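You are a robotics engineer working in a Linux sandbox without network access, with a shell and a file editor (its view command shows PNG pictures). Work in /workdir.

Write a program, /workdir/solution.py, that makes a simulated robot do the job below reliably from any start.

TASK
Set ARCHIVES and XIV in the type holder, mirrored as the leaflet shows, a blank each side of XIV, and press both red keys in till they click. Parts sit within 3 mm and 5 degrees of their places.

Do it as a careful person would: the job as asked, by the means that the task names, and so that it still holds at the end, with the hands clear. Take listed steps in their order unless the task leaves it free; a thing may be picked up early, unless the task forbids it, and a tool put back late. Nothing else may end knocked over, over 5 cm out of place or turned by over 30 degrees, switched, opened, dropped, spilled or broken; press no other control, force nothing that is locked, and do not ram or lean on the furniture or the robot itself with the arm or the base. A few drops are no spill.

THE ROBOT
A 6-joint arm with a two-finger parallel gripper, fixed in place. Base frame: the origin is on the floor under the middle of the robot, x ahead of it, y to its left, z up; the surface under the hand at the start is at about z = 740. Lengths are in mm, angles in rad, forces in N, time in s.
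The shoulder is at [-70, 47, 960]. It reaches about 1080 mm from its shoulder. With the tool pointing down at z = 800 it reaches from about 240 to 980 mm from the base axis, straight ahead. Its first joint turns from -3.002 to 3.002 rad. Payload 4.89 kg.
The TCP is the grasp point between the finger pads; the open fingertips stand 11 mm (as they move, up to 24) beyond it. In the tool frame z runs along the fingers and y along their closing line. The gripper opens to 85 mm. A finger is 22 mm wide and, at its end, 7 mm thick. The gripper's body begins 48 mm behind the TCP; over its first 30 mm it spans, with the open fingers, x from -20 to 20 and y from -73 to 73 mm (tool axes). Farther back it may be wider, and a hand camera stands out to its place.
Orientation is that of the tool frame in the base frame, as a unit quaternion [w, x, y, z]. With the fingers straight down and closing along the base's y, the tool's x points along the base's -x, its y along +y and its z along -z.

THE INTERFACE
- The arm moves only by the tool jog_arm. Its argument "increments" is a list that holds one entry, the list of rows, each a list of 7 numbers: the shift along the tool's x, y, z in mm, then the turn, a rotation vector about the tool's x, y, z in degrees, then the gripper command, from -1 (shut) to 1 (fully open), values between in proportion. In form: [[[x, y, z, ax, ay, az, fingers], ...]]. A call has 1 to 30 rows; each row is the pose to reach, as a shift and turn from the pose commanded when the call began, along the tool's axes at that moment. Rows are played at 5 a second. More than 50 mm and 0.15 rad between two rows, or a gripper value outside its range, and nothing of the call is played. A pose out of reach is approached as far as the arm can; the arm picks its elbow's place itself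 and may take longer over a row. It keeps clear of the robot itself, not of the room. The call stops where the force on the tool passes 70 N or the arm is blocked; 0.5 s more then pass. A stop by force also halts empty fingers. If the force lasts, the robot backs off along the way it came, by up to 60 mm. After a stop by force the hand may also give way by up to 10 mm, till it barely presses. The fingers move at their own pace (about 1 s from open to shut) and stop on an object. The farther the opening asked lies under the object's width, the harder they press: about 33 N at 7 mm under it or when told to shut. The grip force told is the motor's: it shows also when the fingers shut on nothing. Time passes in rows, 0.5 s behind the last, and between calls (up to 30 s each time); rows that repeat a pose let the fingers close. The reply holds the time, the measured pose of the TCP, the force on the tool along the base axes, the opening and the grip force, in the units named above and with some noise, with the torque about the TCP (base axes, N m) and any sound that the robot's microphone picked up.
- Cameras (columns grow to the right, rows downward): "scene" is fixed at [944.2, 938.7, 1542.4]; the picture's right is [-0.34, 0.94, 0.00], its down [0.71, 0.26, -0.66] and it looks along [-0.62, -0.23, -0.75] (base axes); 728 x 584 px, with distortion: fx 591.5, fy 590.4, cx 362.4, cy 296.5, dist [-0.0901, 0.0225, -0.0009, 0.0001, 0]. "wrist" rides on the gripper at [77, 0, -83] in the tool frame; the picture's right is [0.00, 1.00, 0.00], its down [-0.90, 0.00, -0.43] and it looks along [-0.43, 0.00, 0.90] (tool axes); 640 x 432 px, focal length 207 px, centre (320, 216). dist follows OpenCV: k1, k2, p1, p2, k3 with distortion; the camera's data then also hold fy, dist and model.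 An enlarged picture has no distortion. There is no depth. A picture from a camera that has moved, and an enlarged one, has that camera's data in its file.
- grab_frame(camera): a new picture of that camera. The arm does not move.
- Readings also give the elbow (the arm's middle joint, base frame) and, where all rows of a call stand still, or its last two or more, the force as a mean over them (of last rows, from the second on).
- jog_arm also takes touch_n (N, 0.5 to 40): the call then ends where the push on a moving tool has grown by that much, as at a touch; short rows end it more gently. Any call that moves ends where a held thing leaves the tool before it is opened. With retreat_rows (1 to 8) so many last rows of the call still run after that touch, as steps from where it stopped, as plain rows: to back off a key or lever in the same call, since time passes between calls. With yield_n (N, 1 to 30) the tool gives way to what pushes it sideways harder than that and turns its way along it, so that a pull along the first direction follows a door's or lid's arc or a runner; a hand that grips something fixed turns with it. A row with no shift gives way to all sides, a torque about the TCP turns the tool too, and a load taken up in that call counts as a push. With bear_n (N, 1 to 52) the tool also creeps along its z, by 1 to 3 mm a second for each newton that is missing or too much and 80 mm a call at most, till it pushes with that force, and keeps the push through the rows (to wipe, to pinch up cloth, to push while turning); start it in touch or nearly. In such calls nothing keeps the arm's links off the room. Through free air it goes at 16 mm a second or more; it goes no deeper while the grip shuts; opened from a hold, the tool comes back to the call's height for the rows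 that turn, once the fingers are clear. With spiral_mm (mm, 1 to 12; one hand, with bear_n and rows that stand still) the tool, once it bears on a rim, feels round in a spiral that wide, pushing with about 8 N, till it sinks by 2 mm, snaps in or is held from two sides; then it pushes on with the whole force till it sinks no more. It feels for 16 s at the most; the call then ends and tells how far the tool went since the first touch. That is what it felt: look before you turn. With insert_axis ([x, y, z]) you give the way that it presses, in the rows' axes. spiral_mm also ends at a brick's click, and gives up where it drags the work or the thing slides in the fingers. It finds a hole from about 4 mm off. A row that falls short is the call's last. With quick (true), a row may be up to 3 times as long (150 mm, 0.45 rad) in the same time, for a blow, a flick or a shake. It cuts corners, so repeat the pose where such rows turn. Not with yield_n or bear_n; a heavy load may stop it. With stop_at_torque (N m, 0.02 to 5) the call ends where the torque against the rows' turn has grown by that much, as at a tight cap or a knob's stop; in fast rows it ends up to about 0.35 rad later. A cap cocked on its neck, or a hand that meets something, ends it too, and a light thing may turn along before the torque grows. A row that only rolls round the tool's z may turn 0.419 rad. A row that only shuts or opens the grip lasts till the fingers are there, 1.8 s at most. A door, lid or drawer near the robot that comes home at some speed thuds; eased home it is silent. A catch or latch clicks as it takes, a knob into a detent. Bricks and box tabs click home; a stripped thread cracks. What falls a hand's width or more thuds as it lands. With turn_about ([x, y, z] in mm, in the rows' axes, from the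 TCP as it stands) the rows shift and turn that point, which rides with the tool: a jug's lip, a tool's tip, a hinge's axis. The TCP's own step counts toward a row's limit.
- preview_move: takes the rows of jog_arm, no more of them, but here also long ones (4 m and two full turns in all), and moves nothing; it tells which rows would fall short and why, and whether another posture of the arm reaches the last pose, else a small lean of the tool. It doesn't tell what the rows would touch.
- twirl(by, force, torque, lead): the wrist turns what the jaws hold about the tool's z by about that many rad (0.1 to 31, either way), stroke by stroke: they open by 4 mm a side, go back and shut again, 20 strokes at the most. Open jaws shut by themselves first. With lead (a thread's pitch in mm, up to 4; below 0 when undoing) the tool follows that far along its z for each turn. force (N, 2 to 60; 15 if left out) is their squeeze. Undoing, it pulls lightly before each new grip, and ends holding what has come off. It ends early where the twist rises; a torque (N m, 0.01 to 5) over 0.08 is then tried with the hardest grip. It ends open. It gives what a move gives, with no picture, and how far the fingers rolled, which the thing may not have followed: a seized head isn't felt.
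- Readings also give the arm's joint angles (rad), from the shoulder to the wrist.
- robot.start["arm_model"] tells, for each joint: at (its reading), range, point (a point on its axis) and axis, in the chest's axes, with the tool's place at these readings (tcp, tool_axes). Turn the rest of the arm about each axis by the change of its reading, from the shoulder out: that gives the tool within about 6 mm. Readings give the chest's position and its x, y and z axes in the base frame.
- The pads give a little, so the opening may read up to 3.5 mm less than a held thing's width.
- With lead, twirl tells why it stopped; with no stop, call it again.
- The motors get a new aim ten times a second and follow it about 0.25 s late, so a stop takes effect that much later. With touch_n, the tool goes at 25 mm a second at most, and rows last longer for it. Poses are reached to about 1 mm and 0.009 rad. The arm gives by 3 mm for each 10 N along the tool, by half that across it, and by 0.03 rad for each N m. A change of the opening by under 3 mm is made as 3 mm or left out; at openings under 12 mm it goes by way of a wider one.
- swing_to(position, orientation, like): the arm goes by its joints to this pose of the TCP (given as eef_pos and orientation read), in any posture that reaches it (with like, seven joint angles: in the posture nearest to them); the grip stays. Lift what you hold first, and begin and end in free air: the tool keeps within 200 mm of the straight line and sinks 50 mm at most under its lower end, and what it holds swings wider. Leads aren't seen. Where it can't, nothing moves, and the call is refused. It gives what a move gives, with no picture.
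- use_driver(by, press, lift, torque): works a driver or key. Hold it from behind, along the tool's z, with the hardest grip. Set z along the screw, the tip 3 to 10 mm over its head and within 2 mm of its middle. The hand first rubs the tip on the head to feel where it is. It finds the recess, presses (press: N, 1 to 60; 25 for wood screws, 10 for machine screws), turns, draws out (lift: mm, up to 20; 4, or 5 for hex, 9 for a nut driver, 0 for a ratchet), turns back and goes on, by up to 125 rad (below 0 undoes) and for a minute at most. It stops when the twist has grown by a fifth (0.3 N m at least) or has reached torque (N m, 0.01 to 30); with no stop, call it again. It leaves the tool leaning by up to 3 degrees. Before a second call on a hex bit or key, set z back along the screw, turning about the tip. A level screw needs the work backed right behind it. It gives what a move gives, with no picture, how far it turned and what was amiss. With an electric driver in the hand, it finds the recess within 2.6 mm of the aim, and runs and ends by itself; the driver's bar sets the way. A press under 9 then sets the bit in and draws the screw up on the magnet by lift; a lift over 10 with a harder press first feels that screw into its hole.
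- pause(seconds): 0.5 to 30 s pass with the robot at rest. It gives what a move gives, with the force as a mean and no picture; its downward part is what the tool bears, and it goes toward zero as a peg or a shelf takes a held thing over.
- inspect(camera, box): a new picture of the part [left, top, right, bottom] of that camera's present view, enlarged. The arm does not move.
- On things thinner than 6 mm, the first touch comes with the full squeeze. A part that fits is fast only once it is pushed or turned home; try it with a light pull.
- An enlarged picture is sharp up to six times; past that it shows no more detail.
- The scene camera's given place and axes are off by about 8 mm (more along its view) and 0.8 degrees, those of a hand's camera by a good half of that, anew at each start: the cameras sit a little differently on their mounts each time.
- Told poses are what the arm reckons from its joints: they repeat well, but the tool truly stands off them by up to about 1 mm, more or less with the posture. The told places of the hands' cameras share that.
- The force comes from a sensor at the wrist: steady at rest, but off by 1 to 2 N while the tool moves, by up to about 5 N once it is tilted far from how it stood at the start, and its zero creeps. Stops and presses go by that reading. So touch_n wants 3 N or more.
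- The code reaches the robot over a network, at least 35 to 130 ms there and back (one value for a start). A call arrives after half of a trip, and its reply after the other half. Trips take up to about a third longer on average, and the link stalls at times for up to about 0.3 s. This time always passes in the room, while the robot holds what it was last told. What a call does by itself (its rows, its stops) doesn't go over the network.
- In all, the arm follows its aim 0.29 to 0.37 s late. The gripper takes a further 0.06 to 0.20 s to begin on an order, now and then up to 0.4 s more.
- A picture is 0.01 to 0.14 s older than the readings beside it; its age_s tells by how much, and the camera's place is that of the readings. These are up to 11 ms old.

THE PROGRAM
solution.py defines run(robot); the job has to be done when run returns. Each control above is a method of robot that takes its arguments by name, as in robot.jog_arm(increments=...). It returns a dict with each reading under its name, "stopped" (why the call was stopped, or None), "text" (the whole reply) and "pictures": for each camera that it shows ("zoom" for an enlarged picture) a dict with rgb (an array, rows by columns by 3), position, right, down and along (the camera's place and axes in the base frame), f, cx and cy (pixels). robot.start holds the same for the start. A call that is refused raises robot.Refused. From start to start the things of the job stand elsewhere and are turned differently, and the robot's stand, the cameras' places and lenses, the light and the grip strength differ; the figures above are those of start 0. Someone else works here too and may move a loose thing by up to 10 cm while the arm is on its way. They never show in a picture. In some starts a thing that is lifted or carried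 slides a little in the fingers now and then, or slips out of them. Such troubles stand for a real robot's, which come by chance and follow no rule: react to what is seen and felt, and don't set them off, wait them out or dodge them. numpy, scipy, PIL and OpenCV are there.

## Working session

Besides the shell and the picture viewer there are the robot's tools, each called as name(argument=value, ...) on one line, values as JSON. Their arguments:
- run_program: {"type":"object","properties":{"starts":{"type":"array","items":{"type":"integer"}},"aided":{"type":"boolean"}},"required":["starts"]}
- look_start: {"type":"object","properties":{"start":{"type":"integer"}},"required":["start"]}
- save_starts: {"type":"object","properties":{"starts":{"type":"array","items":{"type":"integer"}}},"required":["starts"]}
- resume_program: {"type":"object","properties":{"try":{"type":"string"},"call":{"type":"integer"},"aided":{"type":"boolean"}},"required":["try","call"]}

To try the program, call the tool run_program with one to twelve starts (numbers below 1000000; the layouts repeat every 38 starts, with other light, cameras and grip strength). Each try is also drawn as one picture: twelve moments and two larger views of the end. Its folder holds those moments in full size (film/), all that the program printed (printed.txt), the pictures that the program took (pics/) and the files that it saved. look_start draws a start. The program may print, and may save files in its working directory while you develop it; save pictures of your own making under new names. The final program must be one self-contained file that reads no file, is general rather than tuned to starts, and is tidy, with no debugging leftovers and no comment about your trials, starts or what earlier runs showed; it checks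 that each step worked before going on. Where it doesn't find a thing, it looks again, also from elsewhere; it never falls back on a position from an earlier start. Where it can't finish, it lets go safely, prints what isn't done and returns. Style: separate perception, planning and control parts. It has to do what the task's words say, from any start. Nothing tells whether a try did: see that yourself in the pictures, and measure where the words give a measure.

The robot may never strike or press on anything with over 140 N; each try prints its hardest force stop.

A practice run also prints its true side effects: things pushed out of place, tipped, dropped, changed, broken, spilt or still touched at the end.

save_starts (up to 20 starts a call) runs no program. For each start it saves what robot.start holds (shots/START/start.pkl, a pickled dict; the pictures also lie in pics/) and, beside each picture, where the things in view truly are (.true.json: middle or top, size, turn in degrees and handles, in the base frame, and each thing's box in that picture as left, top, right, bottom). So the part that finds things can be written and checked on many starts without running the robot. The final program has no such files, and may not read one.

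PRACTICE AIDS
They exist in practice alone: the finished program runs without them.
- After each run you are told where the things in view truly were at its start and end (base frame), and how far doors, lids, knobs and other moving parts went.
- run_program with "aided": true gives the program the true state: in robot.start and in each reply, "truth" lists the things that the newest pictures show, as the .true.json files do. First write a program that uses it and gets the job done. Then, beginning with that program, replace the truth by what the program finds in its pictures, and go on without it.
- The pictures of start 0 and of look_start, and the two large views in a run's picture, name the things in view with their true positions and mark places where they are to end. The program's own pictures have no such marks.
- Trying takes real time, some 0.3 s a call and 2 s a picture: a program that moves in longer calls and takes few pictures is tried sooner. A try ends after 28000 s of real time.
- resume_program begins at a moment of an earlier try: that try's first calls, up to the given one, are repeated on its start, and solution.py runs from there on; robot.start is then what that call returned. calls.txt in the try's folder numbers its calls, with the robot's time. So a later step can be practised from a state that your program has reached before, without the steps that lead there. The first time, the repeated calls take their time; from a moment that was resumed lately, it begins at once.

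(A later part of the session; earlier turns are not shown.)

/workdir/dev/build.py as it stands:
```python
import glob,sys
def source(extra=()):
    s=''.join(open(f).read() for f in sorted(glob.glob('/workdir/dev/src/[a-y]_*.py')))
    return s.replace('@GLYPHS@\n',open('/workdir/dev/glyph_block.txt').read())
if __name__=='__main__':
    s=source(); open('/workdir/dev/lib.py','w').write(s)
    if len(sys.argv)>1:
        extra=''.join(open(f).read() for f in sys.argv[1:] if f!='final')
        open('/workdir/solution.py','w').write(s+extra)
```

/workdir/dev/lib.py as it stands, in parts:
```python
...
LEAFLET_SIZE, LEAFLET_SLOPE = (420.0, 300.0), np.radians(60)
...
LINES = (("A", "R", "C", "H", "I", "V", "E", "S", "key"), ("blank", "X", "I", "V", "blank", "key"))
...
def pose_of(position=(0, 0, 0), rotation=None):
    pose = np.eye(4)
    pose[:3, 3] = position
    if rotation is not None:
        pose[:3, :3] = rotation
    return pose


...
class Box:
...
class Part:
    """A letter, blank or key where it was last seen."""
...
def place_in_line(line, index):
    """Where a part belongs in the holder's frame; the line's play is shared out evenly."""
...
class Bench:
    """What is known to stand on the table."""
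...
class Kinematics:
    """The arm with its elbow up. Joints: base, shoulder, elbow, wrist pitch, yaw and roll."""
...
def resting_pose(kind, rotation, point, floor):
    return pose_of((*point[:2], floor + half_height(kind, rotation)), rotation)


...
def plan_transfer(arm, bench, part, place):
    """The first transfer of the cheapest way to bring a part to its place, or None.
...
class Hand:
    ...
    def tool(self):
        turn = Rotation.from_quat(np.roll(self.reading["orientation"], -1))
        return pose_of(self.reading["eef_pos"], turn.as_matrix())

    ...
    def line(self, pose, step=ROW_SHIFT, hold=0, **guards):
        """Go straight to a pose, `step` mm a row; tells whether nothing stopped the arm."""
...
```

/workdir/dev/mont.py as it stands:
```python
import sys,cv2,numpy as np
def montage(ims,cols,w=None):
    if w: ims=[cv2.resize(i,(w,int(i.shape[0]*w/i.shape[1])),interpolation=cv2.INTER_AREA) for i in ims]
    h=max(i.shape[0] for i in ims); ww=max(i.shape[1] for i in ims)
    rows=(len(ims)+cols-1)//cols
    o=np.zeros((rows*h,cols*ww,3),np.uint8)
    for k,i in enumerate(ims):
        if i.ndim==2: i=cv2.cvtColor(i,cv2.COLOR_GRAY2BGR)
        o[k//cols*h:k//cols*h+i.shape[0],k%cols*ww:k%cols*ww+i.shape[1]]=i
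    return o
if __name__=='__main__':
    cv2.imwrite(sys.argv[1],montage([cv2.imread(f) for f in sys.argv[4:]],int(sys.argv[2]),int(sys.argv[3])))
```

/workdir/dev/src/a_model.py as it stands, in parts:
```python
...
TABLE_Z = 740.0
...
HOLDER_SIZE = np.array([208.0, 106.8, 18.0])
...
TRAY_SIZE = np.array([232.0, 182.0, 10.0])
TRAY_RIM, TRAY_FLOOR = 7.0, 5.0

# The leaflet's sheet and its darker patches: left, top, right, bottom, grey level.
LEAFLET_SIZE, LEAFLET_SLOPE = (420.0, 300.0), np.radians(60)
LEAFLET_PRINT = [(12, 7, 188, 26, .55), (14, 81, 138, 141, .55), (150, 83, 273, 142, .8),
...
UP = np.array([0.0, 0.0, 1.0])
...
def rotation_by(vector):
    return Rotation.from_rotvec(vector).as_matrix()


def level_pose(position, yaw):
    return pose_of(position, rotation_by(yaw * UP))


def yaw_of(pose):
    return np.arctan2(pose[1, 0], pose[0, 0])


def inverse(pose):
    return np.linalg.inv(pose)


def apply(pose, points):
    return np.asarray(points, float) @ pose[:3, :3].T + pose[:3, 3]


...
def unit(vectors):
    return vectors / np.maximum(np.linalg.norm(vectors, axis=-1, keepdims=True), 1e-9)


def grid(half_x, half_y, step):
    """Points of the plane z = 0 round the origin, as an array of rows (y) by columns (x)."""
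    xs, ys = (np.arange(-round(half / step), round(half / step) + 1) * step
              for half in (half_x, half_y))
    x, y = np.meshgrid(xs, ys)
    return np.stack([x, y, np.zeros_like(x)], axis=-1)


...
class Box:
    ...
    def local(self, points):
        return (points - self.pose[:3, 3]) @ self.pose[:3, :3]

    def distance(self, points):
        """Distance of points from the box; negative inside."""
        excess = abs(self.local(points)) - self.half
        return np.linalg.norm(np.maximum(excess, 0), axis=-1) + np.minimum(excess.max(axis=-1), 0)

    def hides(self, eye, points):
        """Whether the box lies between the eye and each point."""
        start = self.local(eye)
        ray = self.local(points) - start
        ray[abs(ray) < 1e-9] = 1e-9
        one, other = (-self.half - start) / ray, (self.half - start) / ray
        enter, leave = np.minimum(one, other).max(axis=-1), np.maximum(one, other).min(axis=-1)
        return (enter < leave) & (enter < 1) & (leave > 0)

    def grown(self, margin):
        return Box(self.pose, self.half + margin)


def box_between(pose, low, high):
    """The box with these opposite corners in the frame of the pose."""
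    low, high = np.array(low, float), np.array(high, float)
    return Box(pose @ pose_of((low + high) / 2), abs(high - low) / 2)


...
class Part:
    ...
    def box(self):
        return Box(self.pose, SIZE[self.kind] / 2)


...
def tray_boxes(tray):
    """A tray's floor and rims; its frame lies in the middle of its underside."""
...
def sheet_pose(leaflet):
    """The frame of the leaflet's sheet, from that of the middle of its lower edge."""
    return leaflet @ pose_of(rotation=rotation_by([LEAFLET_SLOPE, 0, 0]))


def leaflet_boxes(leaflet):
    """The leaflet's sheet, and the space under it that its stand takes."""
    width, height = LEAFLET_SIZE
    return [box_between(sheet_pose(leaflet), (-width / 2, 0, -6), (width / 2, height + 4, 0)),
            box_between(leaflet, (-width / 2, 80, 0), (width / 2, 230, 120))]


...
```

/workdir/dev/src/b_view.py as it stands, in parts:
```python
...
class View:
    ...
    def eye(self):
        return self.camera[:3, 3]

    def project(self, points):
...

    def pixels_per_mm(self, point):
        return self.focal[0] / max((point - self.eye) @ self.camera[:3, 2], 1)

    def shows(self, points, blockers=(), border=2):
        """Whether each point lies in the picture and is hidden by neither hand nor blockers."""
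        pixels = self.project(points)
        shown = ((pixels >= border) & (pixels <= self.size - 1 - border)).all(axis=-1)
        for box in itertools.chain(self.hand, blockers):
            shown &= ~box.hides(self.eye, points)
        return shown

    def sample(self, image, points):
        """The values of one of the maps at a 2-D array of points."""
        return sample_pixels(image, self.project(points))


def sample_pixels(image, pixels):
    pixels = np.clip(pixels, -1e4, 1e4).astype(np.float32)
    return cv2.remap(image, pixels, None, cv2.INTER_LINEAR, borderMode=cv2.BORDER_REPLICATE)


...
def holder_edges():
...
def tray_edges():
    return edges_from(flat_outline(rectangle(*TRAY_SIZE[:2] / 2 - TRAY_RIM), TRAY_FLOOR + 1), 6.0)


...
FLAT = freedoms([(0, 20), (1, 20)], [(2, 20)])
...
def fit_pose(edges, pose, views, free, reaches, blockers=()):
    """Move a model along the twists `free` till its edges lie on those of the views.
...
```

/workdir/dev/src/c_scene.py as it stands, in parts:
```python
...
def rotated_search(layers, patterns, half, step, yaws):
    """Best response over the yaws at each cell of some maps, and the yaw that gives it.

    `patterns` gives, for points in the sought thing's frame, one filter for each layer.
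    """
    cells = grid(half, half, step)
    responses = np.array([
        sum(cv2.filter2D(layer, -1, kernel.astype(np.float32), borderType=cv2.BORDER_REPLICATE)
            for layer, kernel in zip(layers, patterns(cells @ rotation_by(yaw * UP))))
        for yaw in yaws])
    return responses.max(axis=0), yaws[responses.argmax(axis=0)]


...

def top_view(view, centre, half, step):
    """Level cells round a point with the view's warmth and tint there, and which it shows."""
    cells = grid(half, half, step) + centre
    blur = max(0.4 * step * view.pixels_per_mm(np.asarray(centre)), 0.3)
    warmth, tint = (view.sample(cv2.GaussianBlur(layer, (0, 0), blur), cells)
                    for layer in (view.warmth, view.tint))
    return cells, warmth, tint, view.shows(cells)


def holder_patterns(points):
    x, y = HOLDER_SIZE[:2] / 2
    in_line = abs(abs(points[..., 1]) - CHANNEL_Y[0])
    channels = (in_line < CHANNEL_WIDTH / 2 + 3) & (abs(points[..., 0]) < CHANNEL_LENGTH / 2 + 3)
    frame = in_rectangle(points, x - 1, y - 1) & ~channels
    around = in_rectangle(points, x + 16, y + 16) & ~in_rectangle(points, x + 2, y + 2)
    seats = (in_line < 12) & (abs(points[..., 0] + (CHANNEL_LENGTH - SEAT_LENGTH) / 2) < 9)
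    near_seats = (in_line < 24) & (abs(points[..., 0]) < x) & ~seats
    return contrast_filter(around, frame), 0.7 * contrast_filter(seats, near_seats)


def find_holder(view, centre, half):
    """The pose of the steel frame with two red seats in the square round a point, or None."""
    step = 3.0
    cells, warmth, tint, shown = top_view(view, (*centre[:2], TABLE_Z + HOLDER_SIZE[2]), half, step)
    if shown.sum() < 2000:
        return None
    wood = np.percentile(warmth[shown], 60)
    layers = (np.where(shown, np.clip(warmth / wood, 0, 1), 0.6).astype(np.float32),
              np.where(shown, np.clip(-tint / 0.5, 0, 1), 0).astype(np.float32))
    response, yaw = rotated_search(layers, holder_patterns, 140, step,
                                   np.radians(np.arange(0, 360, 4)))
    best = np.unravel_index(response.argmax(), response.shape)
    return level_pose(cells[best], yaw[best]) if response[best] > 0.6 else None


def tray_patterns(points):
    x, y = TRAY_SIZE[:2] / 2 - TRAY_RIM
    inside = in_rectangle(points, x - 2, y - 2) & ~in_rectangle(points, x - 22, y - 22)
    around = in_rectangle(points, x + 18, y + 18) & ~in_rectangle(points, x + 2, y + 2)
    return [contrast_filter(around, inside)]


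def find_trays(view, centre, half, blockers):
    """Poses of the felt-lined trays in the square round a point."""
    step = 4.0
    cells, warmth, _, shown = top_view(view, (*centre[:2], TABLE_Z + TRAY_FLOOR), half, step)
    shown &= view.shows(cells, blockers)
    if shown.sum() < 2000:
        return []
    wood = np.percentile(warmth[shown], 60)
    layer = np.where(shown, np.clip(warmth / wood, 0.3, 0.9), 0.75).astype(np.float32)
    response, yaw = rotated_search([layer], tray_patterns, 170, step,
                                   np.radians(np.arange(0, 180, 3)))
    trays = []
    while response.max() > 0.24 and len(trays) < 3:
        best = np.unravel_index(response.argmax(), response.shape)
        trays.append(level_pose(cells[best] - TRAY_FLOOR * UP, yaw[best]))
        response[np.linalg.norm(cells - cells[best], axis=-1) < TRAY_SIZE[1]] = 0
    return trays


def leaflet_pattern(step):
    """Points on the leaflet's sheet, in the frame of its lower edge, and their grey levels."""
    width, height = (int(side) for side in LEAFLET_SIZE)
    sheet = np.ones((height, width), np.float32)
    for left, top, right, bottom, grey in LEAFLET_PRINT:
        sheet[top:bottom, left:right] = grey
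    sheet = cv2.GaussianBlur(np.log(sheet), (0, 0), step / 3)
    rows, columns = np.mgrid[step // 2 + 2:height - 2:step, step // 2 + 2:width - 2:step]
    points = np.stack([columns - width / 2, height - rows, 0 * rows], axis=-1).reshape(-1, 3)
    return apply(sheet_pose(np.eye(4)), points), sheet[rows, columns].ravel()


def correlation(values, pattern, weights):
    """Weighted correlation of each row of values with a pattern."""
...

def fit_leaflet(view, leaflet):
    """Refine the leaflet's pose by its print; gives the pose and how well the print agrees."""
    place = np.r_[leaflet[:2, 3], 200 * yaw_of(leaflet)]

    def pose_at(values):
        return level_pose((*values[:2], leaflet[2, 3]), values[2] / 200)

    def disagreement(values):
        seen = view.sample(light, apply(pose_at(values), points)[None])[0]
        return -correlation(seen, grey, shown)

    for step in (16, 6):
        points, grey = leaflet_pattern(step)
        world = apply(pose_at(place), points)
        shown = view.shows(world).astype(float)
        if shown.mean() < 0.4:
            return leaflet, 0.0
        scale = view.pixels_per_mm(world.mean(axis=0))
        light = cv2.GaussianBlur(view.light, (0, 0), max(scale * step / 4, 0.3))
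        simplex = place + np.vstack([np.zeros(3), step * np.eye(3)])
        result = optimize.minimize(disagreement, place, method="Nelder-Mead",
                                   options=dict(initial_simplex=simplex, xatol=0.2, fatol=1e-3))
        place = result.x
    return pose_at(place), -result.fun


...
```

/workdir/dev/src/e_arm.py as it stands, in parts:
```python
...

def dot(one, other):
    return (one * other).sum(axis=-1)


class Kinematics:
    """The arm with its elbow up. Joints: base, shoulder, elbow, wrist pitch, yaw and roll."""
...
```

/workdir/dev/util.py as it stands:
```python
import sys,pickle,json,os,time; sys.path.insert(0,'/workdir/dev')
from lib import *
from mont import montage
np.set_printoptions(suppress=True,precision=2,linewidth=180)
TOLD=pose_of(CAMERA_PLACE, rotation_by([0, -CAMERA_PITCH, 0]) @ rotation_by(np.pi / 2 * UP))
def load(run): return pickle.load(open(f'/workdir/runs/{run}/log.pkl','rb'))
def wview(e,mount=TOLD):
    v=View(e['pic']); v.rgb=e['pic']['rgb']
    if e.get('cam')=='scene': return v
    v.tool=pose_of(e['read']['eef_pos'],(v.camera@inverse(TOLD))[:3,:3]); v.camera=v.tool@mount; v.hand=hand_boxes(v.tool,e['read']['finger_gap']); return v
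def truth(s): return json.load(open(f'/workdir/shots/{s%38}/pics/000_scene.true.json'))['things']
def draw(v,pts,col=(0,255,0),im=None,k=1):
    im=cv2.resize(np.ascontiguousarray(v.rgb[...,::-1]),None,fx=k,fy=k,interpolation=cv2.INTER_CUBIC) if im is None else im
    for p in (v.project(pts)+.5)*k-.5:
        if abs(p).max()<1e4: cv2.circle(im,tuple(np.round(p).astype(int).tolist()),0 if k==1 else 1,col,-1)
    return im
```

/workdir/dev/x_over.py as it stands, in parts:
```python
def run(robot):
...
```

View /workdir/dev/m.png

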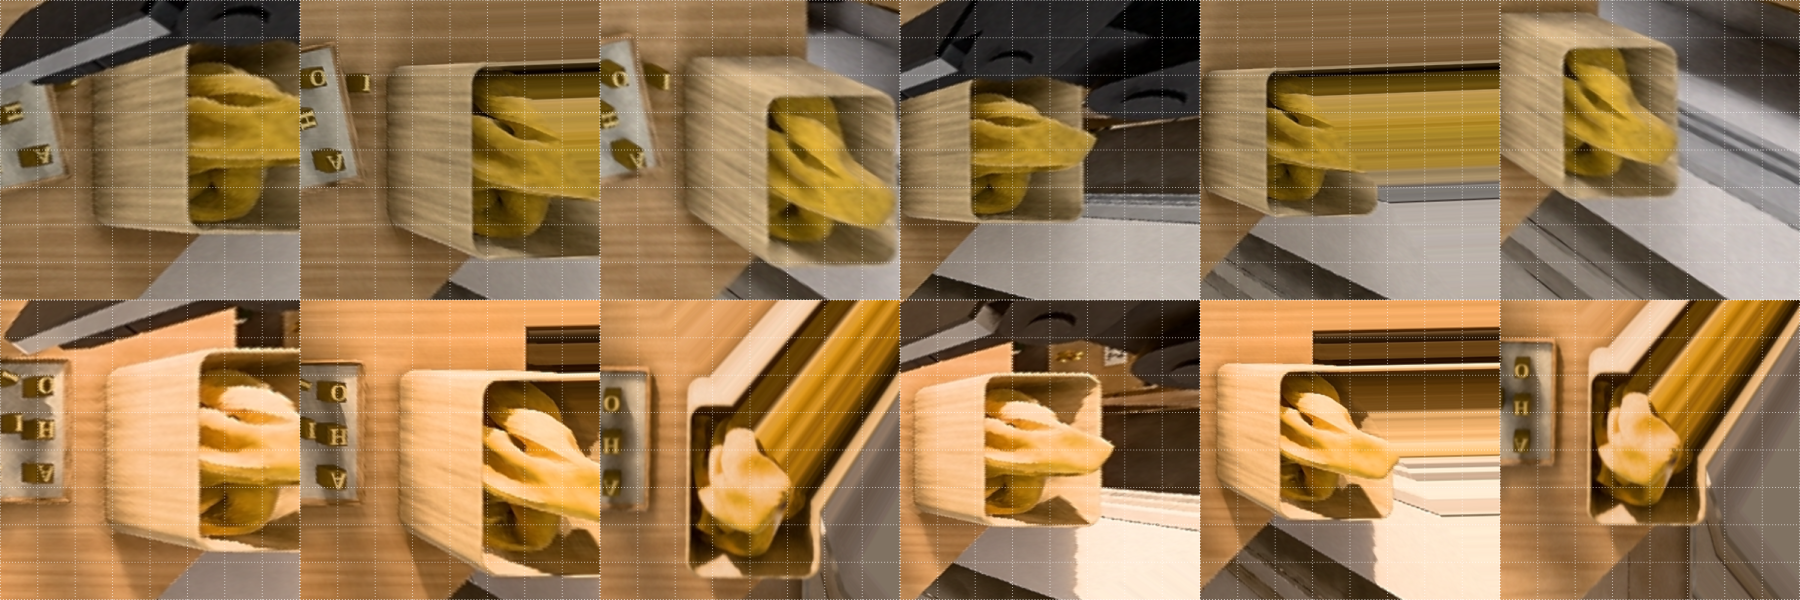

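```bash
cd /workdir; python3 - <<'EOF'
import re
s=open('dev/src/c_scene.py').read()
a=s.index('def top_view'); b=s.index('def holder_patterns')
s=s[:a]+'''def top_view(views, centre, half, step, blockers=()):
    """Level cells round a point, their warmth (1 on wood) and tint, and whether a view shows them."""
    cells = grid(half, half, step) + centre
    total = np.zeros((3, *cells.shape[:2]), np.float32)
    for view in views:
        blur = max(0.4 * step * view.pixels_per_mm(np.asarray(centre)), 0.3)
        warmth, tint = (view.sample(cv2.GaussianBlur(layer, (0, 0), blur), cells)
                        for layer in (view.warmth, view.tint))
        shown = view.shows(cells, blockers)
        if shown.any():
            wood = np.percentile(warmth[shown], 60)
            total += np.array([warmth / wood, tint, np.ones_like(tint)]) * shown
    return cells, *(total[:2] / np.maximum(total[2], 1)), total[2] > 0


'''+s[b:]
a=s.index('def find_holder'); b=s.index('def tray_patterns')
s=s[:a]+'''def find_holder(views, centre, half):
    """The pose of the steel frame with two red seats in the square round a point, or None."""
    step, top = 3.0, (*centre[:2], TABLE_Z + HOLDER_SIZE[2])
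    cells, warmth, tint, shown = top_view(views, top, half, step)
    layers = np.where(shown, np.clip(warmth, 0, 1), 0.6), np.clip(-tint / 0.5, 0, 1)
    response, yaw = rotated_search(layers, holder_patterns, 140, step,
                                   np.radians(np.arange(0, 360, 4)))
    best = np.unravel_index(response.argmax(), response.shape)
    return level_pose(cells[best], yaw[best]) if response[best] > 0.6 else None


'''+s[b:]
a=s.index('def find_trays'); b=s.index('def leaflet_pattern')
s=s[:a]+'''def find_trays(views, centre, half, blockers):
    """Poses of the two felt-lined trays in the square round a point, as far as they are seen."""
    step, floor = 4.0, (*centre[:2], TABLE_Z + TRAY_FLOOR)
    cells, warmth, _, shown = top_view(views, floor, half, step, blockers)
    layer = np.where(shown, np.clip(warmth, 0.3, 0.9), 0.75)
    response, yaw = rotated_search([layer], tray_patterns, 170, step,
                                   np.radians(np.arange(0, 180, 3)))
    trays = []
    while response.max() > 0.15 and len(trays) < 2:
        best = np.unravel_index(response.argmax(), response.shape)
        tray = level_pose(cells[best] - TRAY_FLOOR * UP, yaw[best])
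        trays.append(fit_pose(tray_edges(), tray, views, FLAT, (8, 6, 4), blockers)[0])
        response[np.linalg.norm(cells - cells[best], axis=-1) < TRAY_SIZE[1]] = 0
    return trays


'''+s[b:]
a=s.index('def fit_leaflet')
s=s[:a]+'''def print_maps(view, blur):
    """The view's brightness, evened out against glare, and which pixels the hand leaves free."""
    free = view.shows(view.eye + 500 * view.rays()).astype(np.float32)
    wide = cv2.GaussianBlur(view.light * free, (0, 0), 14) / (cv2.GaussianBlur(free, (0, 0), 14) + 1e-3)
    return cv2.GaussianBlur(np.tanh((view.light - wide) / 0.2), (0, 0), blur), free


def find_leaflet(views, centre, half):
    """The leaflet's pose in the square round a point, found by its print, or None."""

    def agreement(places, yaw, points, grey, maps):
        turn, score, seen = rotation_by(yaw * UP), 0, 0
        for view, layers in zip(views, maps):
            pixels = view.project(places[:, None] + points @ turn.T)
            light, free = (sample_pixels(layer, pixels) for layer in layers)
            facing = unit(view.eye - places) @ turn @ sheet_pose(np.eye(4))[:3, 2] > 0.1
            score += correlation(light, grey, free) * free.mean(axis=1) * facing
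            seen += free.mean(axis=1)
        return score / np.maximum(seen, 0.4 * len(views))

    def refined(place, step):
        def loss(values):
            return -agreement(np.array([(*values[:2], TABLE_Z)]), values[2] / 200, *pattern, maps)[0]

        pattern, maps = leaflet_pattern(step), [print_maps(view, step / 6) for view in views]
        results = [optimize.minimize(loss, start, method="Nelder-Mead", options=dict(
            initial_simplex=start + np.vstack([np.zeros(3), step * np.eye(3)]), xatol=0.3, fatol=0.01))
            for start in place]
        return min(results, key=lambda result: result.fun)

    places = (grid(half, half, 18) + (*centre[:2], TABLE_Z)).reshape(-1, 3)
    coarse = *leaflet_pattern(28), [print_maps(view, 5) for view in views]
    candidates = []
    for yaw in np.radians(np.arange(0, 360, 7.5)):
        score = agreement(places, yaw, *coarse)
        candidates.append((score.max(), *places[score.argmax(), :2], 200 * yaw))
    best = refined([refined(np.array(sorted(candidates)[-6:])[:, 1:], 16).x], 6)
    print('leaf score', -best.fun)
    return level_pose((*best.x[:2], TABLE_Z), best.x[2] / 200) if -best.fun > 0.4 else None


def find_hampers(views, centre, half, blockers):
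    """Boxes round hampers of yellow cloth. The near rim cuts the cloth off in a straight line."""
    step, (depth, width, height) = 4.0, HAMPER_SIZE
    cells, _, tint, _ = top_view(views, (*centre[:2], TABLE_Z + height), half, step, blockers)
    yellow = cv2.morphologyEx(np.uint8(tint > 0.6), cv2.MORPH_CLOSE, np.ones((7, 7), np.uint8))
    yellow = cv2.morphologyEx(yellow, cv2.MORPH_OPEN, np.ones((3, 3), np.uint8))
    boxes = []
    for outline in cv2.findContours(yellow, cv2.RETR_EXTERNAL, cv2.CHAIN_APPROX_SIMPLE)[0]:
        if cv2.contourArea(outline) * step ** 2 < 0.2 * depth * width:
            continue
        columns, rows = cv2.approxPolyDP(cv2.convexHull(outline), 1.5, True)[:, 0].T
        corners = cells[rows, columns]
        inward = np.cross(UP, np.roll(corners, -1, 0) - corners)
        rim = dot(inward, unit(corners - views[0].eye)).argmax()
        frame = level_pose(corners[rim], np.arctan2(inward[rim, 1], inward[rim, 0]))
        x, y, _ = apply(inverse(frame), corners).T
        slack = max(width - np.ptp(y), 10)
        boxes += [box_between(frame, (x.min() - 8, y.min() - slack, -height),
                              (x.min() + depth, y.max() + slack, 0)),
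                  box_between(frame, (x.min() + 25, y.min(), 0),
                              (x.min() + depth, y.max(), CLOTH_BULGE))]
    return boxes
'''
s=s.replace("sum(cv2.filter2D(layer, -1, kernel.astype(np.float32), borderType=cv2.BORDER_REPLICATE)","sum(cv2.filter2D(np.float32(layer), -1, np.float32(kernel), borderType=cv2.BORDER_REPLICATE)")
s=s.replace("    free = view.shows(view.eye + 500 * view.rays()).astype(np.float32)","    free = np.float32(view.shows(view.eye + 500 * view.rays()))")
open('dev/src/c_scene.py','w').write(s)
s=open('dev/src/b_view.py').read()
s=s.replace('''    def pixels_per_mm(self''','''    def rays(self):
        """The direction in which each pixel looks, but for distortion."""
        pixels = np.stack(np.meshgrid(*map(np.arange, self.size)), axis=-1)
        flat = (pixels - self.centre) / self.focal
        return np.concatenate([flat, np.ones_like(flat[..., :1])], axis=-1) @ self.camera[:3, :3].T

    def pixels_per_mm(self''')
open('dev/src/b_view.py','w').write(s)
s=open('dev/src/a_model.py').read()
s=s.replace("TRAY_RIM, TRAY_FLOOR = 7.0, 5.0\n","TRAY_RIM, TRAY_FLOOR = 7.0, 5.0\nHAMPER_SIZE, CLOTH_BULGE = (170.0, 210.0, 90.0), 40.0\n")
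s=s.replace('''def grid(half_x''','''def dot(one, other):
    return (one * other).sum(axis=-1)


def grid(half_x''')
open('dev/src/a_model.py','w').write(s)
s=open('dev/src/e_arm.py').read()
s=s.replace('''def dot(one, other):
    return (one * other).sum(axis=-1)


''','')
open('dev/src/e_arm.py','w').write(s)
EOF
cat > dev/t_bench.py <<'EOF'
from util import *
ims=[]; B={}
def outline(box):
    c=box.corners(); return np.concatenate([np.linspace(c[i],c[j],40) for i in range(8) for j in range(i) if bin(i^j).count('1')==1])
for s in (1,4,12,16,18,22,23,24):
    L=load(f'010_start{s}')['log']; V=[wview(e) for e in L[:3]]
    h=[t for t in truth(s) if 'holder' in t['name']][0]
    t0=time.time(); H=find_holder(V,V[0].tool[:3,3],400); t1=time.time()
    H2,sc=fit_pose(holder_edges(),H,V,FLAT,(6,4,3))
    Lf=find_leaflet(V,H[:3,3],450); t2=time.time()
    bl=leaflet_boxes(Lf)+[box_between(H,(-110,-60,-18),(110,60,0))]
    Tr=find_trays(V,H[:3,3],520,bl)
    Hm=find_hampers(V,H[:3,3],760,[])
    print(s,(H[:2,3]-h['centre'][:2]).round(),(H2[:2,3]-h['centre'][:2]).round(),round(sc,2),round((np.degrees(yaw_of(H))-h['yaw']+180)%360-180),'leaf',(Lf[:2,3].round().tolist(),round(np.degrees(yaw_of(Lf)))),'trays',[(*t[:2,3].astype(int).tolist(),round(np.degrees(yaw_of(t)))) for t in Tr],'hamp',[(*b.pose[:2,3].astype(int).tolist(),*b.half[:2].astype(int).tolist(),round(np.degrees(yaw_of(b.pose)))) for b in Hm[::2]],'%.1f %.1f %.1f'%(t1-t0,t2-t1,time.time()-t2))
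    B[s]=(H,Lf,Tr,Hm)
    P=np.concatenate([outline(b) for b in bl[:1]+Hm+[tray_boxes(t)[0] for t in Tr]])
    ims.append(draw(V[1 if s in (12,22) else 2],P))
cv2.imwrite('/workdir/dev/m.png',montage(ims,3,640))
EOF
python3 dev/build.py; cd dev; python3 t_bench.py
```

```text
leaf score 0.6901281476020813
1 [-2.  4.] [-2.  4.] 0.37 -1 leaf ([256.0, 477.0], 177) trays [(603, 631, 0), (81, 629, 0)] hamp [(858, 607, 89, 110, 0)] 0.8 6.1 0.9
leaf score 0.7468970417976379
4 [-2. -4.] [-3. -2.] 0.72 0 leaf ([347.0, 563.0], 180) trays [(84, 723, 0), (602, 727, 11)] hamp [(851, 710, 89, 117, 1)] 0.8 6.3 0.8
leaf score 0.6876286268234253
12 [ 0. -2.] [-1. -3.] 0.83 -1 leaf ([548.0, 216.0], 138) trays [(501, 452, 135), (875, 86, 135)] hamp [(1034, -110, 89, 113, -45)] 0.8 6.0 0.9
leaf score 0.6458436846733093
16 [ 0. -2.] [ 1. -3.] 0.39 1 leaf ([559.0, 196.0], 143) trays [(498, 459, 135), (877, 82, 135)] hamp [(1036, -107, 89, 116, -45)] 0.8 6.4 0.8
leaf score 0.7107785940170288
18 [-1. -3.] [ 1. -5.] 0.49 -2 leaf ([266.0, 472.0], -174) trays [(27, 631, 0), (561, 629, 0)] hamp [(810, 606, 89, 116, -2)] 0.8 5.9 0.8
leaf score 0.7321793437004089
22 [ 5. -3.] [ 3. -2.] 0.63 0 leaf ([672.0, 228.0], 141) trays [(578, 524, 135), (945, 152, 135)] hamp [(1111, -43, 89, 118, -46)] 0.8 6.6 0.9
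leaf score 0.6533344388008118
23 [-0. -4.] [-1. -5.] 0.56 1 leaf ([509.0, 156.0], 132) trays [(471, 419, 135), (839, 50, 135)] hamp [(1001, -138, 89, 119, -45)] 0.8 6.6 0.9
leaf score 0.6382561922073364
24 [ 2. -7.] [ 5. -9.] 0.59 1 leaf ([517.0, 169.0], 137) trays [(805, 87, 135), (424, 455, 135)] hamp [(969, -105, 89, 120, -45)] 0.8 7.1 0.8
```

View /workdir/dev/m.png

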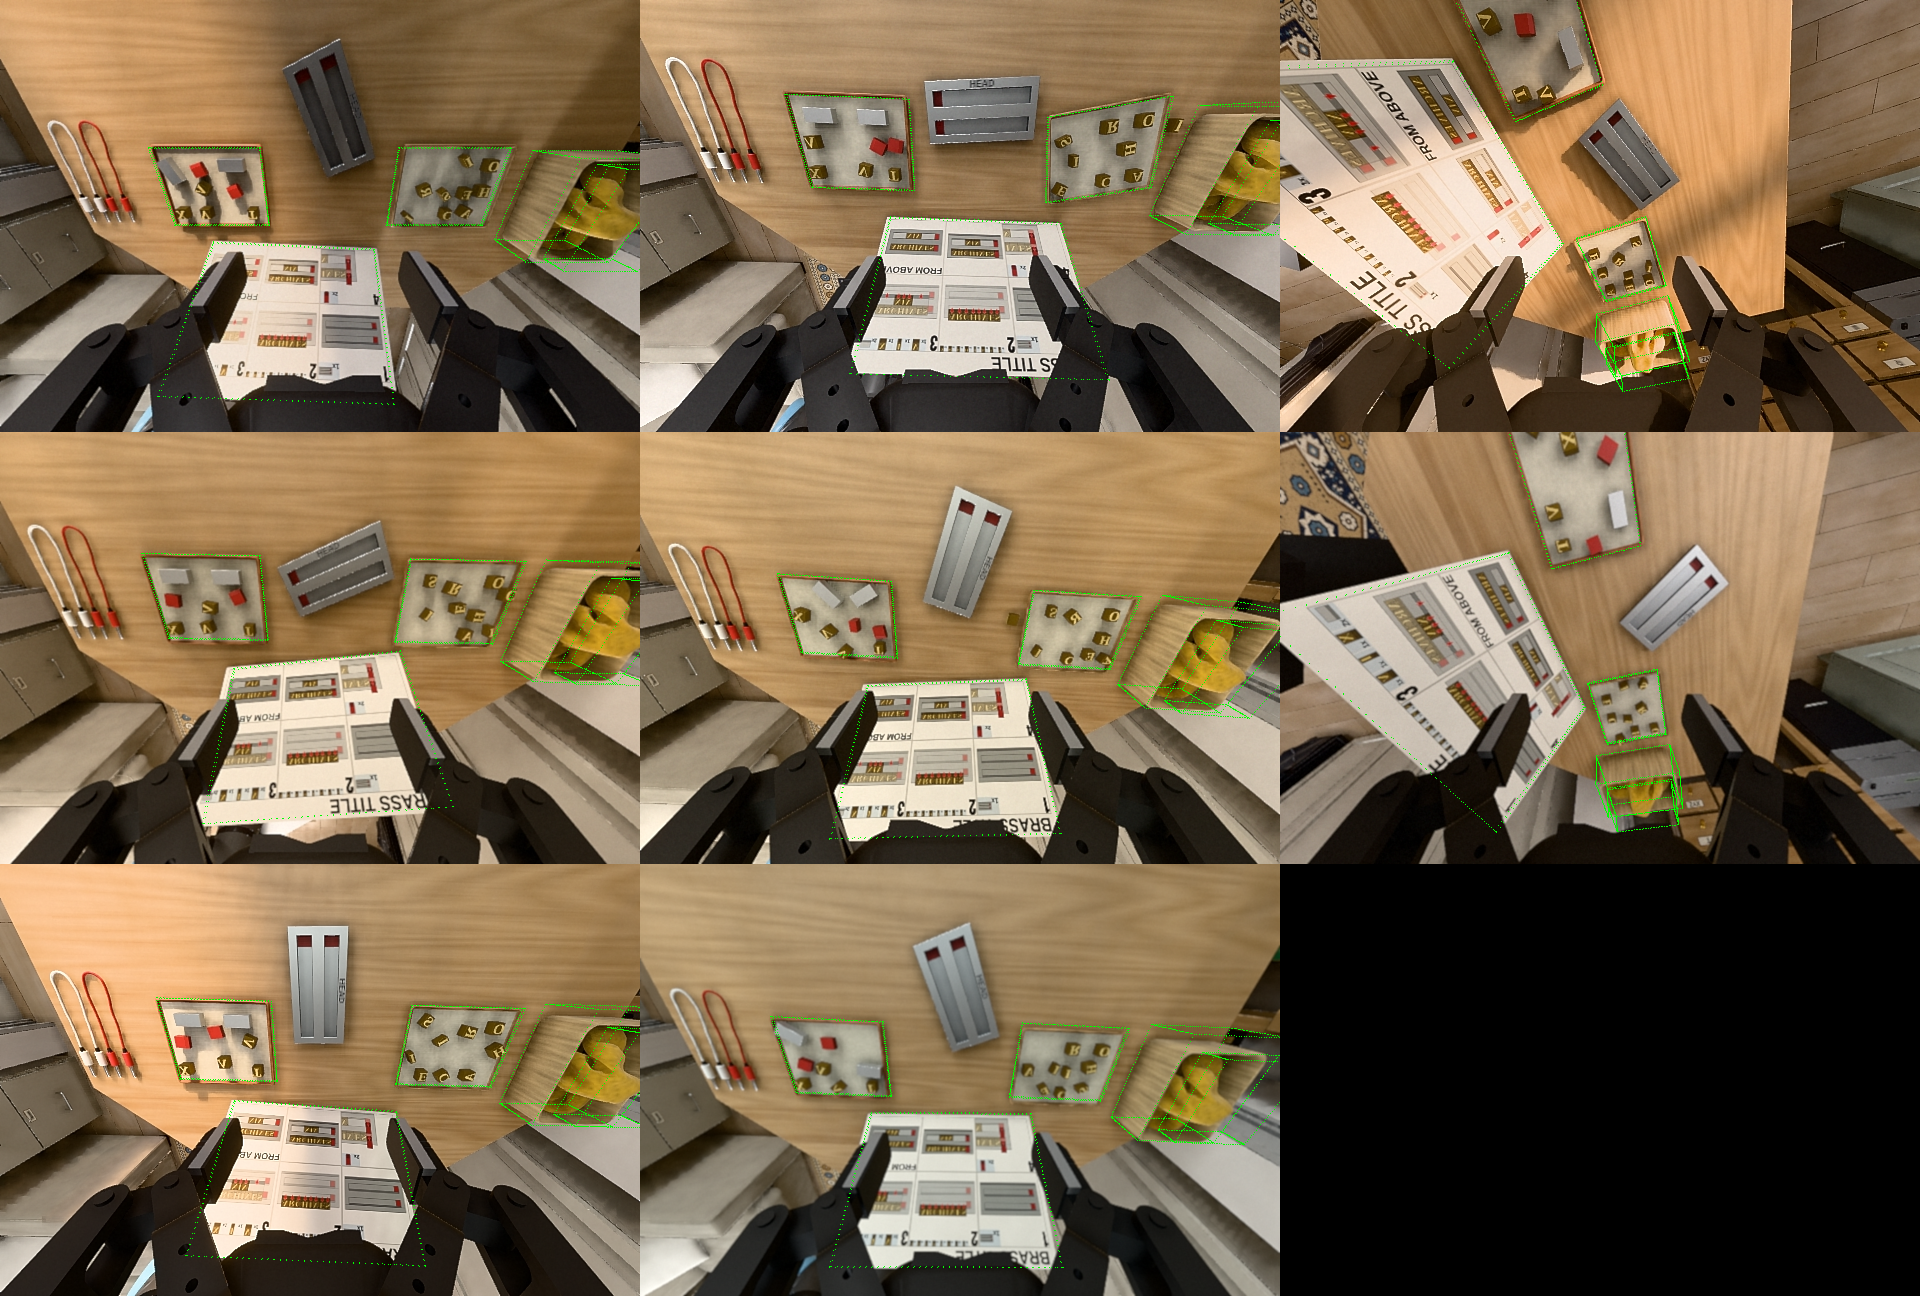

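```bash
cd /workdir/dev; cat > t_leaf.py <<'EOF'
from util import *
import lib
B={}
for s in (1,4,12,16,18,22,23,24):
    L=load(f'010_start{s}')['log']; V=[wview(e) for e in L[:3]]
    H=find_holder(V,V[0].tool[:3,3],400)
    Lf=find_leaflet(V,H[:3,3],450)
    bl=leaflet_boxes(Lf)+[box_between(H,(-110,-60,-18),(110,60,0))]
    B[s]=(H,Lf,find_trays(V,H[:3,3],520,bl),find_hampers(V,H[:3,3],760,[]))
    pts,grey=leaflet_pattern(6); flat=apply(inverse(sheet_pose(np.eye(4))),pts); maps=[print_maps(v,1) for v in V]
    def loss(x):
        P=apply(level_pose((x[0],x[1],740),x[2]/200)@pose_of(rotation=rotation_by([x[3]/300,0,0])),flat+(0,x[4],0))
        sc=0;n=0
        for v,m in zip(V,maps):
            l,f=(sample_pixels(a,v.project(P[None])) for a in m); sc+=correlation(l,grey,f)[0]*f.mean(); n+=f.mean()
        return -sc/n
    x0=np.r_[Lf[:2,3],yaw_of(Lf)*200,LEAFLET_SLOPE*300,0]
    r=optimize.minimize(loss,x0,method='Nelder-Mead',options=dict(initial_simplex=x0+np.vstack([np.zeros(5),6*np.eye(5)])))
    print(s,round(-loss(x0),2),round(-r.fun,2),r.x[:2]-x0[:2],np.degrees((r.x[2]-x0[2])/200).round(1),np.degrees(r.x[3]/300).round(1),r.x[4].round(1))
pickle.dump({k:(v[0],v[1],v[2],[(b.pose,b.half) for b in v[3]]) for k,v in B.items()},open('bench.pkl','wb'))
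EOF
python3 t_leaf.py | grep -v 'leaf sc'
cat > t_plan.py <<'EOF'
from util import *
B=pickle.load(open('bench.pkl','rb')); arm=Kinematics([60,0,960])
def true_parts(s):
    P=[]
    for t in truth(s):
        n=t['name']
        if 'holder' in n: H=level_pose((*t['centre'][:2],758),np.radians(t['yaw'])); continue
        kind=n.split()[1].upper() if 'letter' in n else 'blank' if 'blank' in n else 'key' if 'key' in n else None
        if kind is None: continue
        R=rotation_by(np.radians(t['yaw'])*UP)@(rotation_by([0,-np.pi/2,0]) if t['tilt']>45 else np.eye(3))
        P.append(Part(kind,resting_pose(kind,R,t['centre'],t['foot_top_z'][0])))
    return H,P
def lean(T): return round(np.degrees(np.arctan2(T[2,0],-T[2,2])))
if __name__=='__main__':
  for s in map(int,sys.argv[1:]):
    H,P=true_parts(s); _,Lf,Tr,Hm=B[s]
    bench=Bench(H,Lf,Tr,[Box(*b) for b in Hm],P); loose=list(P); out=[]; t0=time.time()
    for line,i in [(0,i) for i in range(8)]+[(1,i) for i in range(5)]+[(0,8),(1,5)]:
        kind=LINES[line][i]; place=H@place_in_line(line,i); txt=kind
        for _ in range(4):
            plans=[p for q in loose if q.kind==kind and (p:=plan_transfer(arm,bench,q,place))]
            if not plans: txt+=' FAIL'; q=[q for q in loose if q.kind==kind][0]; q.pose=place; loose.remove(q); break
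            p=min(plans,key=lambda p:p.cost); txt+=' (%d>%d c%.1f)'%(lean(p.part.pose@p.grasp),lean(p.target@p.grasp),p.cost)
            p.part.pose=p.target
            if p.final: loose.remove(p.part); break
        out.append(txt)
    print(s,'%.0fs'%(time.time()-t0),'; '.join(out))
EOF
python3 t_plan.py 1 4 12 16 18 22 23 24
```

```text
1 0.69 0.69 [-0.1   0.87] -0.1 61.5 1.8
4 0.75 0.75 [-1.69  3.18] -0.1 60.3 3.5
12 0.69 0.71 [5.57 5.44] -0.0 60.6 7.5
16 0.65 0.71 [ 8.9  14.79] -1.0 61.5 16.9
18 0.71 0.74 [-2.84 15.55] 0.4 61.5 13.0
22 0.73 0.78 [2.81 9.5 ] -0.7 61.8 12.4
23 0.65 0.69 [6.19 6.88] -0.4 60.6 8.1
24 0.64 0.65 [2.95 3.15] -0.5 63.1 5.3
Still running in the background as job /tmp/bash_jobs.1000/81341c3a16e1 (pid 2201).
```

```bash
kill -- -$(cat /tmp/bash_jobs.1000/81341c3a16e1/pid); cat /tmp/bash_jobs.1000/81341c3a16e1/stdout | tail -8; cd /workdir/dev; cat > t_prof.py <<'EOF'
from t_plan import *
import cProfile,pstats
s=4;H,P=true_parts(s); _,Lf,Tr,Hm=B[s]
bench=Bench(H,Lf,Tr,[Box(*b) for b in Hm],P)
q=[p for p in P if p.kind=='key'][0]
cProfile.run('p=plan_transfer(arm,bench,q,H@place_in_line(0,8))','/tmp/prof')
pstats.Stats('/tmp/prof').sort_stats('tottime').print_stats(8)
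print(p and p.cost)
EOF
OMP_NUM_THREADS=1 timeout 300 python3 t_prof.py | tail -20
```

```text
1 0.69 0.69 [-0.1   0.87] -0.1 61.5 1.8
4 0.75 0.75 [-1.69  3.18] -0.1 60.3 3.5
12 0.69 0.71 [5.57 5.44] -0.0 60.6 7.5
16 0.65 0.71 [ 8.9  14.79] -1.0 61.5 16.9
18 0.71 0.74 [-2.84 15.55] 0.4 61.5 13.0
22 0.73 0.78 [2.81 9.5 ] -0.7 61.8 12.4
23 0.65 0.69 [6.19 6.88] -0.4 60.6 8.1
24 0.64 0.65 [2.95 3.15] -0.5 63.1 5.3
Wed Dec 30 10:21:51 2026    /tmp/prof

         577953 function calls (577857 primitive calls) in 5.816 seconds

   Ordered by: internal time
   List reduced from 184 to 8 due to restriction <8>

   ncalls  tottime  percall  cumtime  percall filename:lineno(function)
    56589    2.654    0.000    2.654    0.000 {method 'reduce' of 'numpy.ufunc' objects}
      435    0.605    0.001    4.345    0.010 /workdir/dev/lib.py:759(clearance)
     2976    0.508    0.000    0.508    0.000 /workdir/dev/lib.py:192(local)
     2976    0.360    0.000    3.303    0.001 /workdir/dev/lib.py:195(distance)
      261    0.316    0.001    0.317    0.001 /workdir/dev/lib.py:790(placed)
       87    0.140    0.002    5.492    0.063 /workdir/dev/lib.py:997(grasp_costs)


10.550222639422227
```

```bash
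cd /workdir; python3 - <<'EOF'
s=open('dev/src/a_model.py').read()
a=s.index('    def distance(self, points):'); b=s.index('    def grown(')
s=s[:a]+'''    def distance(self, points):
        """Distance of points from the box; negative inside."""
        x, y, z = abs(self.local(points)) - self.half[:, None]
        outside = np.sqrt(np.maximum(x, 0) ** 2 + np.maximum(y, 0) ** 2 + np.maximum(z, 0) ** 2)
        return (outside + np.minimum(np.maximum(np.maximum(x, y), z), 0)).reshape(points.shape[:-1])

    def hides(self, eye, points):
        """Whether the box lies between the eye and each point."""
        start, half = self.local(eye), self.half[:, None]
        ray = self.local(points) - start
        ray[abs(ray) < 1e-9] = 1e-9
        one, other = (-half - start) / ray, (half - start) / ray
        enter, leave = np.minimum(one, other).max(axis=0), np.maximum(one, other).min(axis=0)
        return ((enter < leave) & (enter < 1) & (leave > 0)).reshape(points.shape[:-1])

'''+s[b:]
s=s.replace('''        return (points - self.pose[:3, 3]) @ self.pose[:3, :3]
''','''        """Points in the box's frame, as three rows: x, y and z."""
        axes = self.pose[:3, :3].T
        return axes @ points.reshape(-1, 3).T - axes @ self.pose[:3, 3:]
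''')
s=s.replace("(420.0, 300.0), np.radians(60)","(420.0, 300.0), np.radians(61)")
s=s.replace("(width / 2, height + 4, 0)","(width / 2, height + 10, 0)")
open('dev/src/a_model.py','w').write(s)
s=open('dev/src/c_scene.py').read()
s=s.replace("height - rows, 0 * rows]","height + 6 - rows, 0 * rows]")
open('dev/src/c_scene.py','w').write(s)
EOF
python3 dev/build.py; cd dev; python3 t_leaf.py | grep -v 'leaf sc';  OMP_NUM_THREADS=1 timeout 300 python3 t_prof.py | tail -14; (OMP_NUM_THREADS=1 timeout 400 python3 -u t_plan.py 1 4 12 16 & OMP_NUM_THREADS=1 timeout 400 python3 -u t_plan.py 18 22 23 24; wait)
```

```text
1 0.68 0.69 [-0.23 -6.37] 0.4 61.6 -4.4
4 0.75 0.75 [ 1.04 -2.03] 0.1 60.4 -2.6
12 0.7 0.71 [0.76 0.73] 0.0 61.0 0.9
16 0.68 0.71 [6.85 9.79] -0.7 61.3 10.9
18 0.73 0.74 [-0.57  8.34] -1.0 60.0 7.4
22 0.76 0.78 [1.68 5.32] -0.2 61.7 6.5
23 0.68 0.68 [-0.1   0.39] 0.1 61.2 0.5
24 0.65 0.65 [-0.94 -2.36] -0.4 63.0 -0.9
   List reduced from 184 to 8 due to restriction <8>

   ncalls  tottime  percall  cumtime  percall filename:lineno(function)
      435    0.530    0.001    1.798    0.004 /workdir/dev/lib.py:762(clearance)
    50711    0.478    0.000    0.478    0.000 {method 'reduce' of 'numpy.ufunc' objects}
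      261    0.322    0.001    0.322    0.001 /workdir/dev/lib.py:793(placed)
     3050    0.317    0.000    0.823    0.000 /workdir/dev/lib.py:197(distance)
     7643    0.300    0.000    0.300    0.000 {method 'reshape' of 'numpy.ndarray' objects}
     3050    0.176    0.000    0.473    0.000 /workdir/dev/lib.py:192(local)
       87    0.138    0.002    2.900    0.033 /workdir/dev/lib.py:1000(grasp_costs)


11.35072593735969
18 14s A (0>0 c1.5); R (0>0 c1.7); C (10>10 c2.4); H (0>0 c1.5); I (0>0 c3.8); V (0>0 c1.7); E (0>0 c2.0); S (-10>-10 c3.1); blank (0>0 c1.7); X (0>0 c1.7); I (-35>55 c14.8) (0>0 c2.9); V (0>0 c1.7); blank (0>0 c1.7); key (-10>-10 c2.5); key (-35>55 c13.1) (-10>-10 c2.3)
22 8s A (10>10 c4.4); R FAIL; C FAIL; H FAIL; I (0>0 c11.2) (20>20 c5.2); V (-20>-20 c4.1); E FAIL; S FAIL; blank (0>0 c1.7); X (0>0 c1.7); I FAIL; V (0>0 c1.8); blank (10>10 c2.2); key FAIL; key (-35>55 c12.5) (-20>-20 c3.3)
23 18s A (0>0 c1.5); R (0>0 c1.7); C (0>0 c1.9); H (-10>-10 c1.9); I (0>0 c2.9); V (0>0 c1.7); E (0>0 c2.0); S (0>0 c2.3); blank (0>0 c1.7); X (0>0 c1.7); I (0>0 c2.9); V (0>0 c1.7); blank (0>0 c1.7); key (-35>55 c11.0) (0>0 c2.0); key (-35>55 c11.0) (0>0 c1.9)
24 19s A (0>0 c1.5); R (0>0 c1.7); C (10>10 c2.4); H (0>0 c1.5); I (0>0 c2.9); V (0>0 c1.7); E (10>10 c2.5); S (0>0 c2.3); blank (0>0 c1.7); X (0>0 c1.7); I (0>0 c2.9); V (0>0 c1.7); blank (0>0 c1.7); key (-35>55 c11.0) (0>0 c2.0); key (-35>55 c11.0) (0>0 c1.9)
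1 68s A (0>0 c1.5); R (0>0 c1.7); C (0>0 c1.9); H (0>0 c1.5); I (0>0 c2.9); V (0>0 c1.7); E (0>0 c2.1); S (-10>-10 c3.1); blank (0>0 c1.7); X (0>0 c1.7); I (0>0 c2.9); V (0>0 c1.7); blank (0>0 c1.7); key (0>0 c17.5) (-35>55 c11.6) (10>10 c2.5); key (0>0 c16.9) (-35>55 c11.0) (0>0 c1.9)
4 12s A FAIL; R FAIL; C FAIL; H (45>45 c10.2) (0>0 c1.5); I (0>0 c2.9); V (0>0 c1.7); E (0>0 c3.5); S (0>0 c2.3); blank (0>0 c1.7); X (0>0 c1.7); I FAIL; V (0>0 c1.7); blank (0>0 c1.7); key (-35>55 c11.2) (0>0 c2.0); key (-35>55 c11.4) (0>0 c1.9)
12 74s A (0>0 c1.5); R (0>0 c1.7); C (0>0 c1.9); H (0>0 c1.5); I (0>0 c2.9); V (0>0 c1.7); E (10>10 c2.3); S (0>0 c2.3); blank (0>0 c1.7); X (0>0 c1.7); I (0>0 c2.9); V (0>0 c1.7); blank (0>0 c1.7); key (0>0 c12.5) (55>-35 c6.6); key (0>0 c12.5) (55>-35 c6.6)
16 47s A (0>0 c1.5); R (0>0 c1.7); C (-10>-10 c10.8) (0>0 c1.9); H (0>0 c1.7); I (0>0 c2.9); V (0>0 c1.7); E (0>0 c2.0); S (0>0 c2.3); blank (0>0 c1.7); X (0>0 c1.7); I (0>0 c2.9); V (0>0 c1.7); blank (0>0 c1.7); key (55>-35 c7.3); key (0>0 c12.7) (55>-35 c6.8)
```

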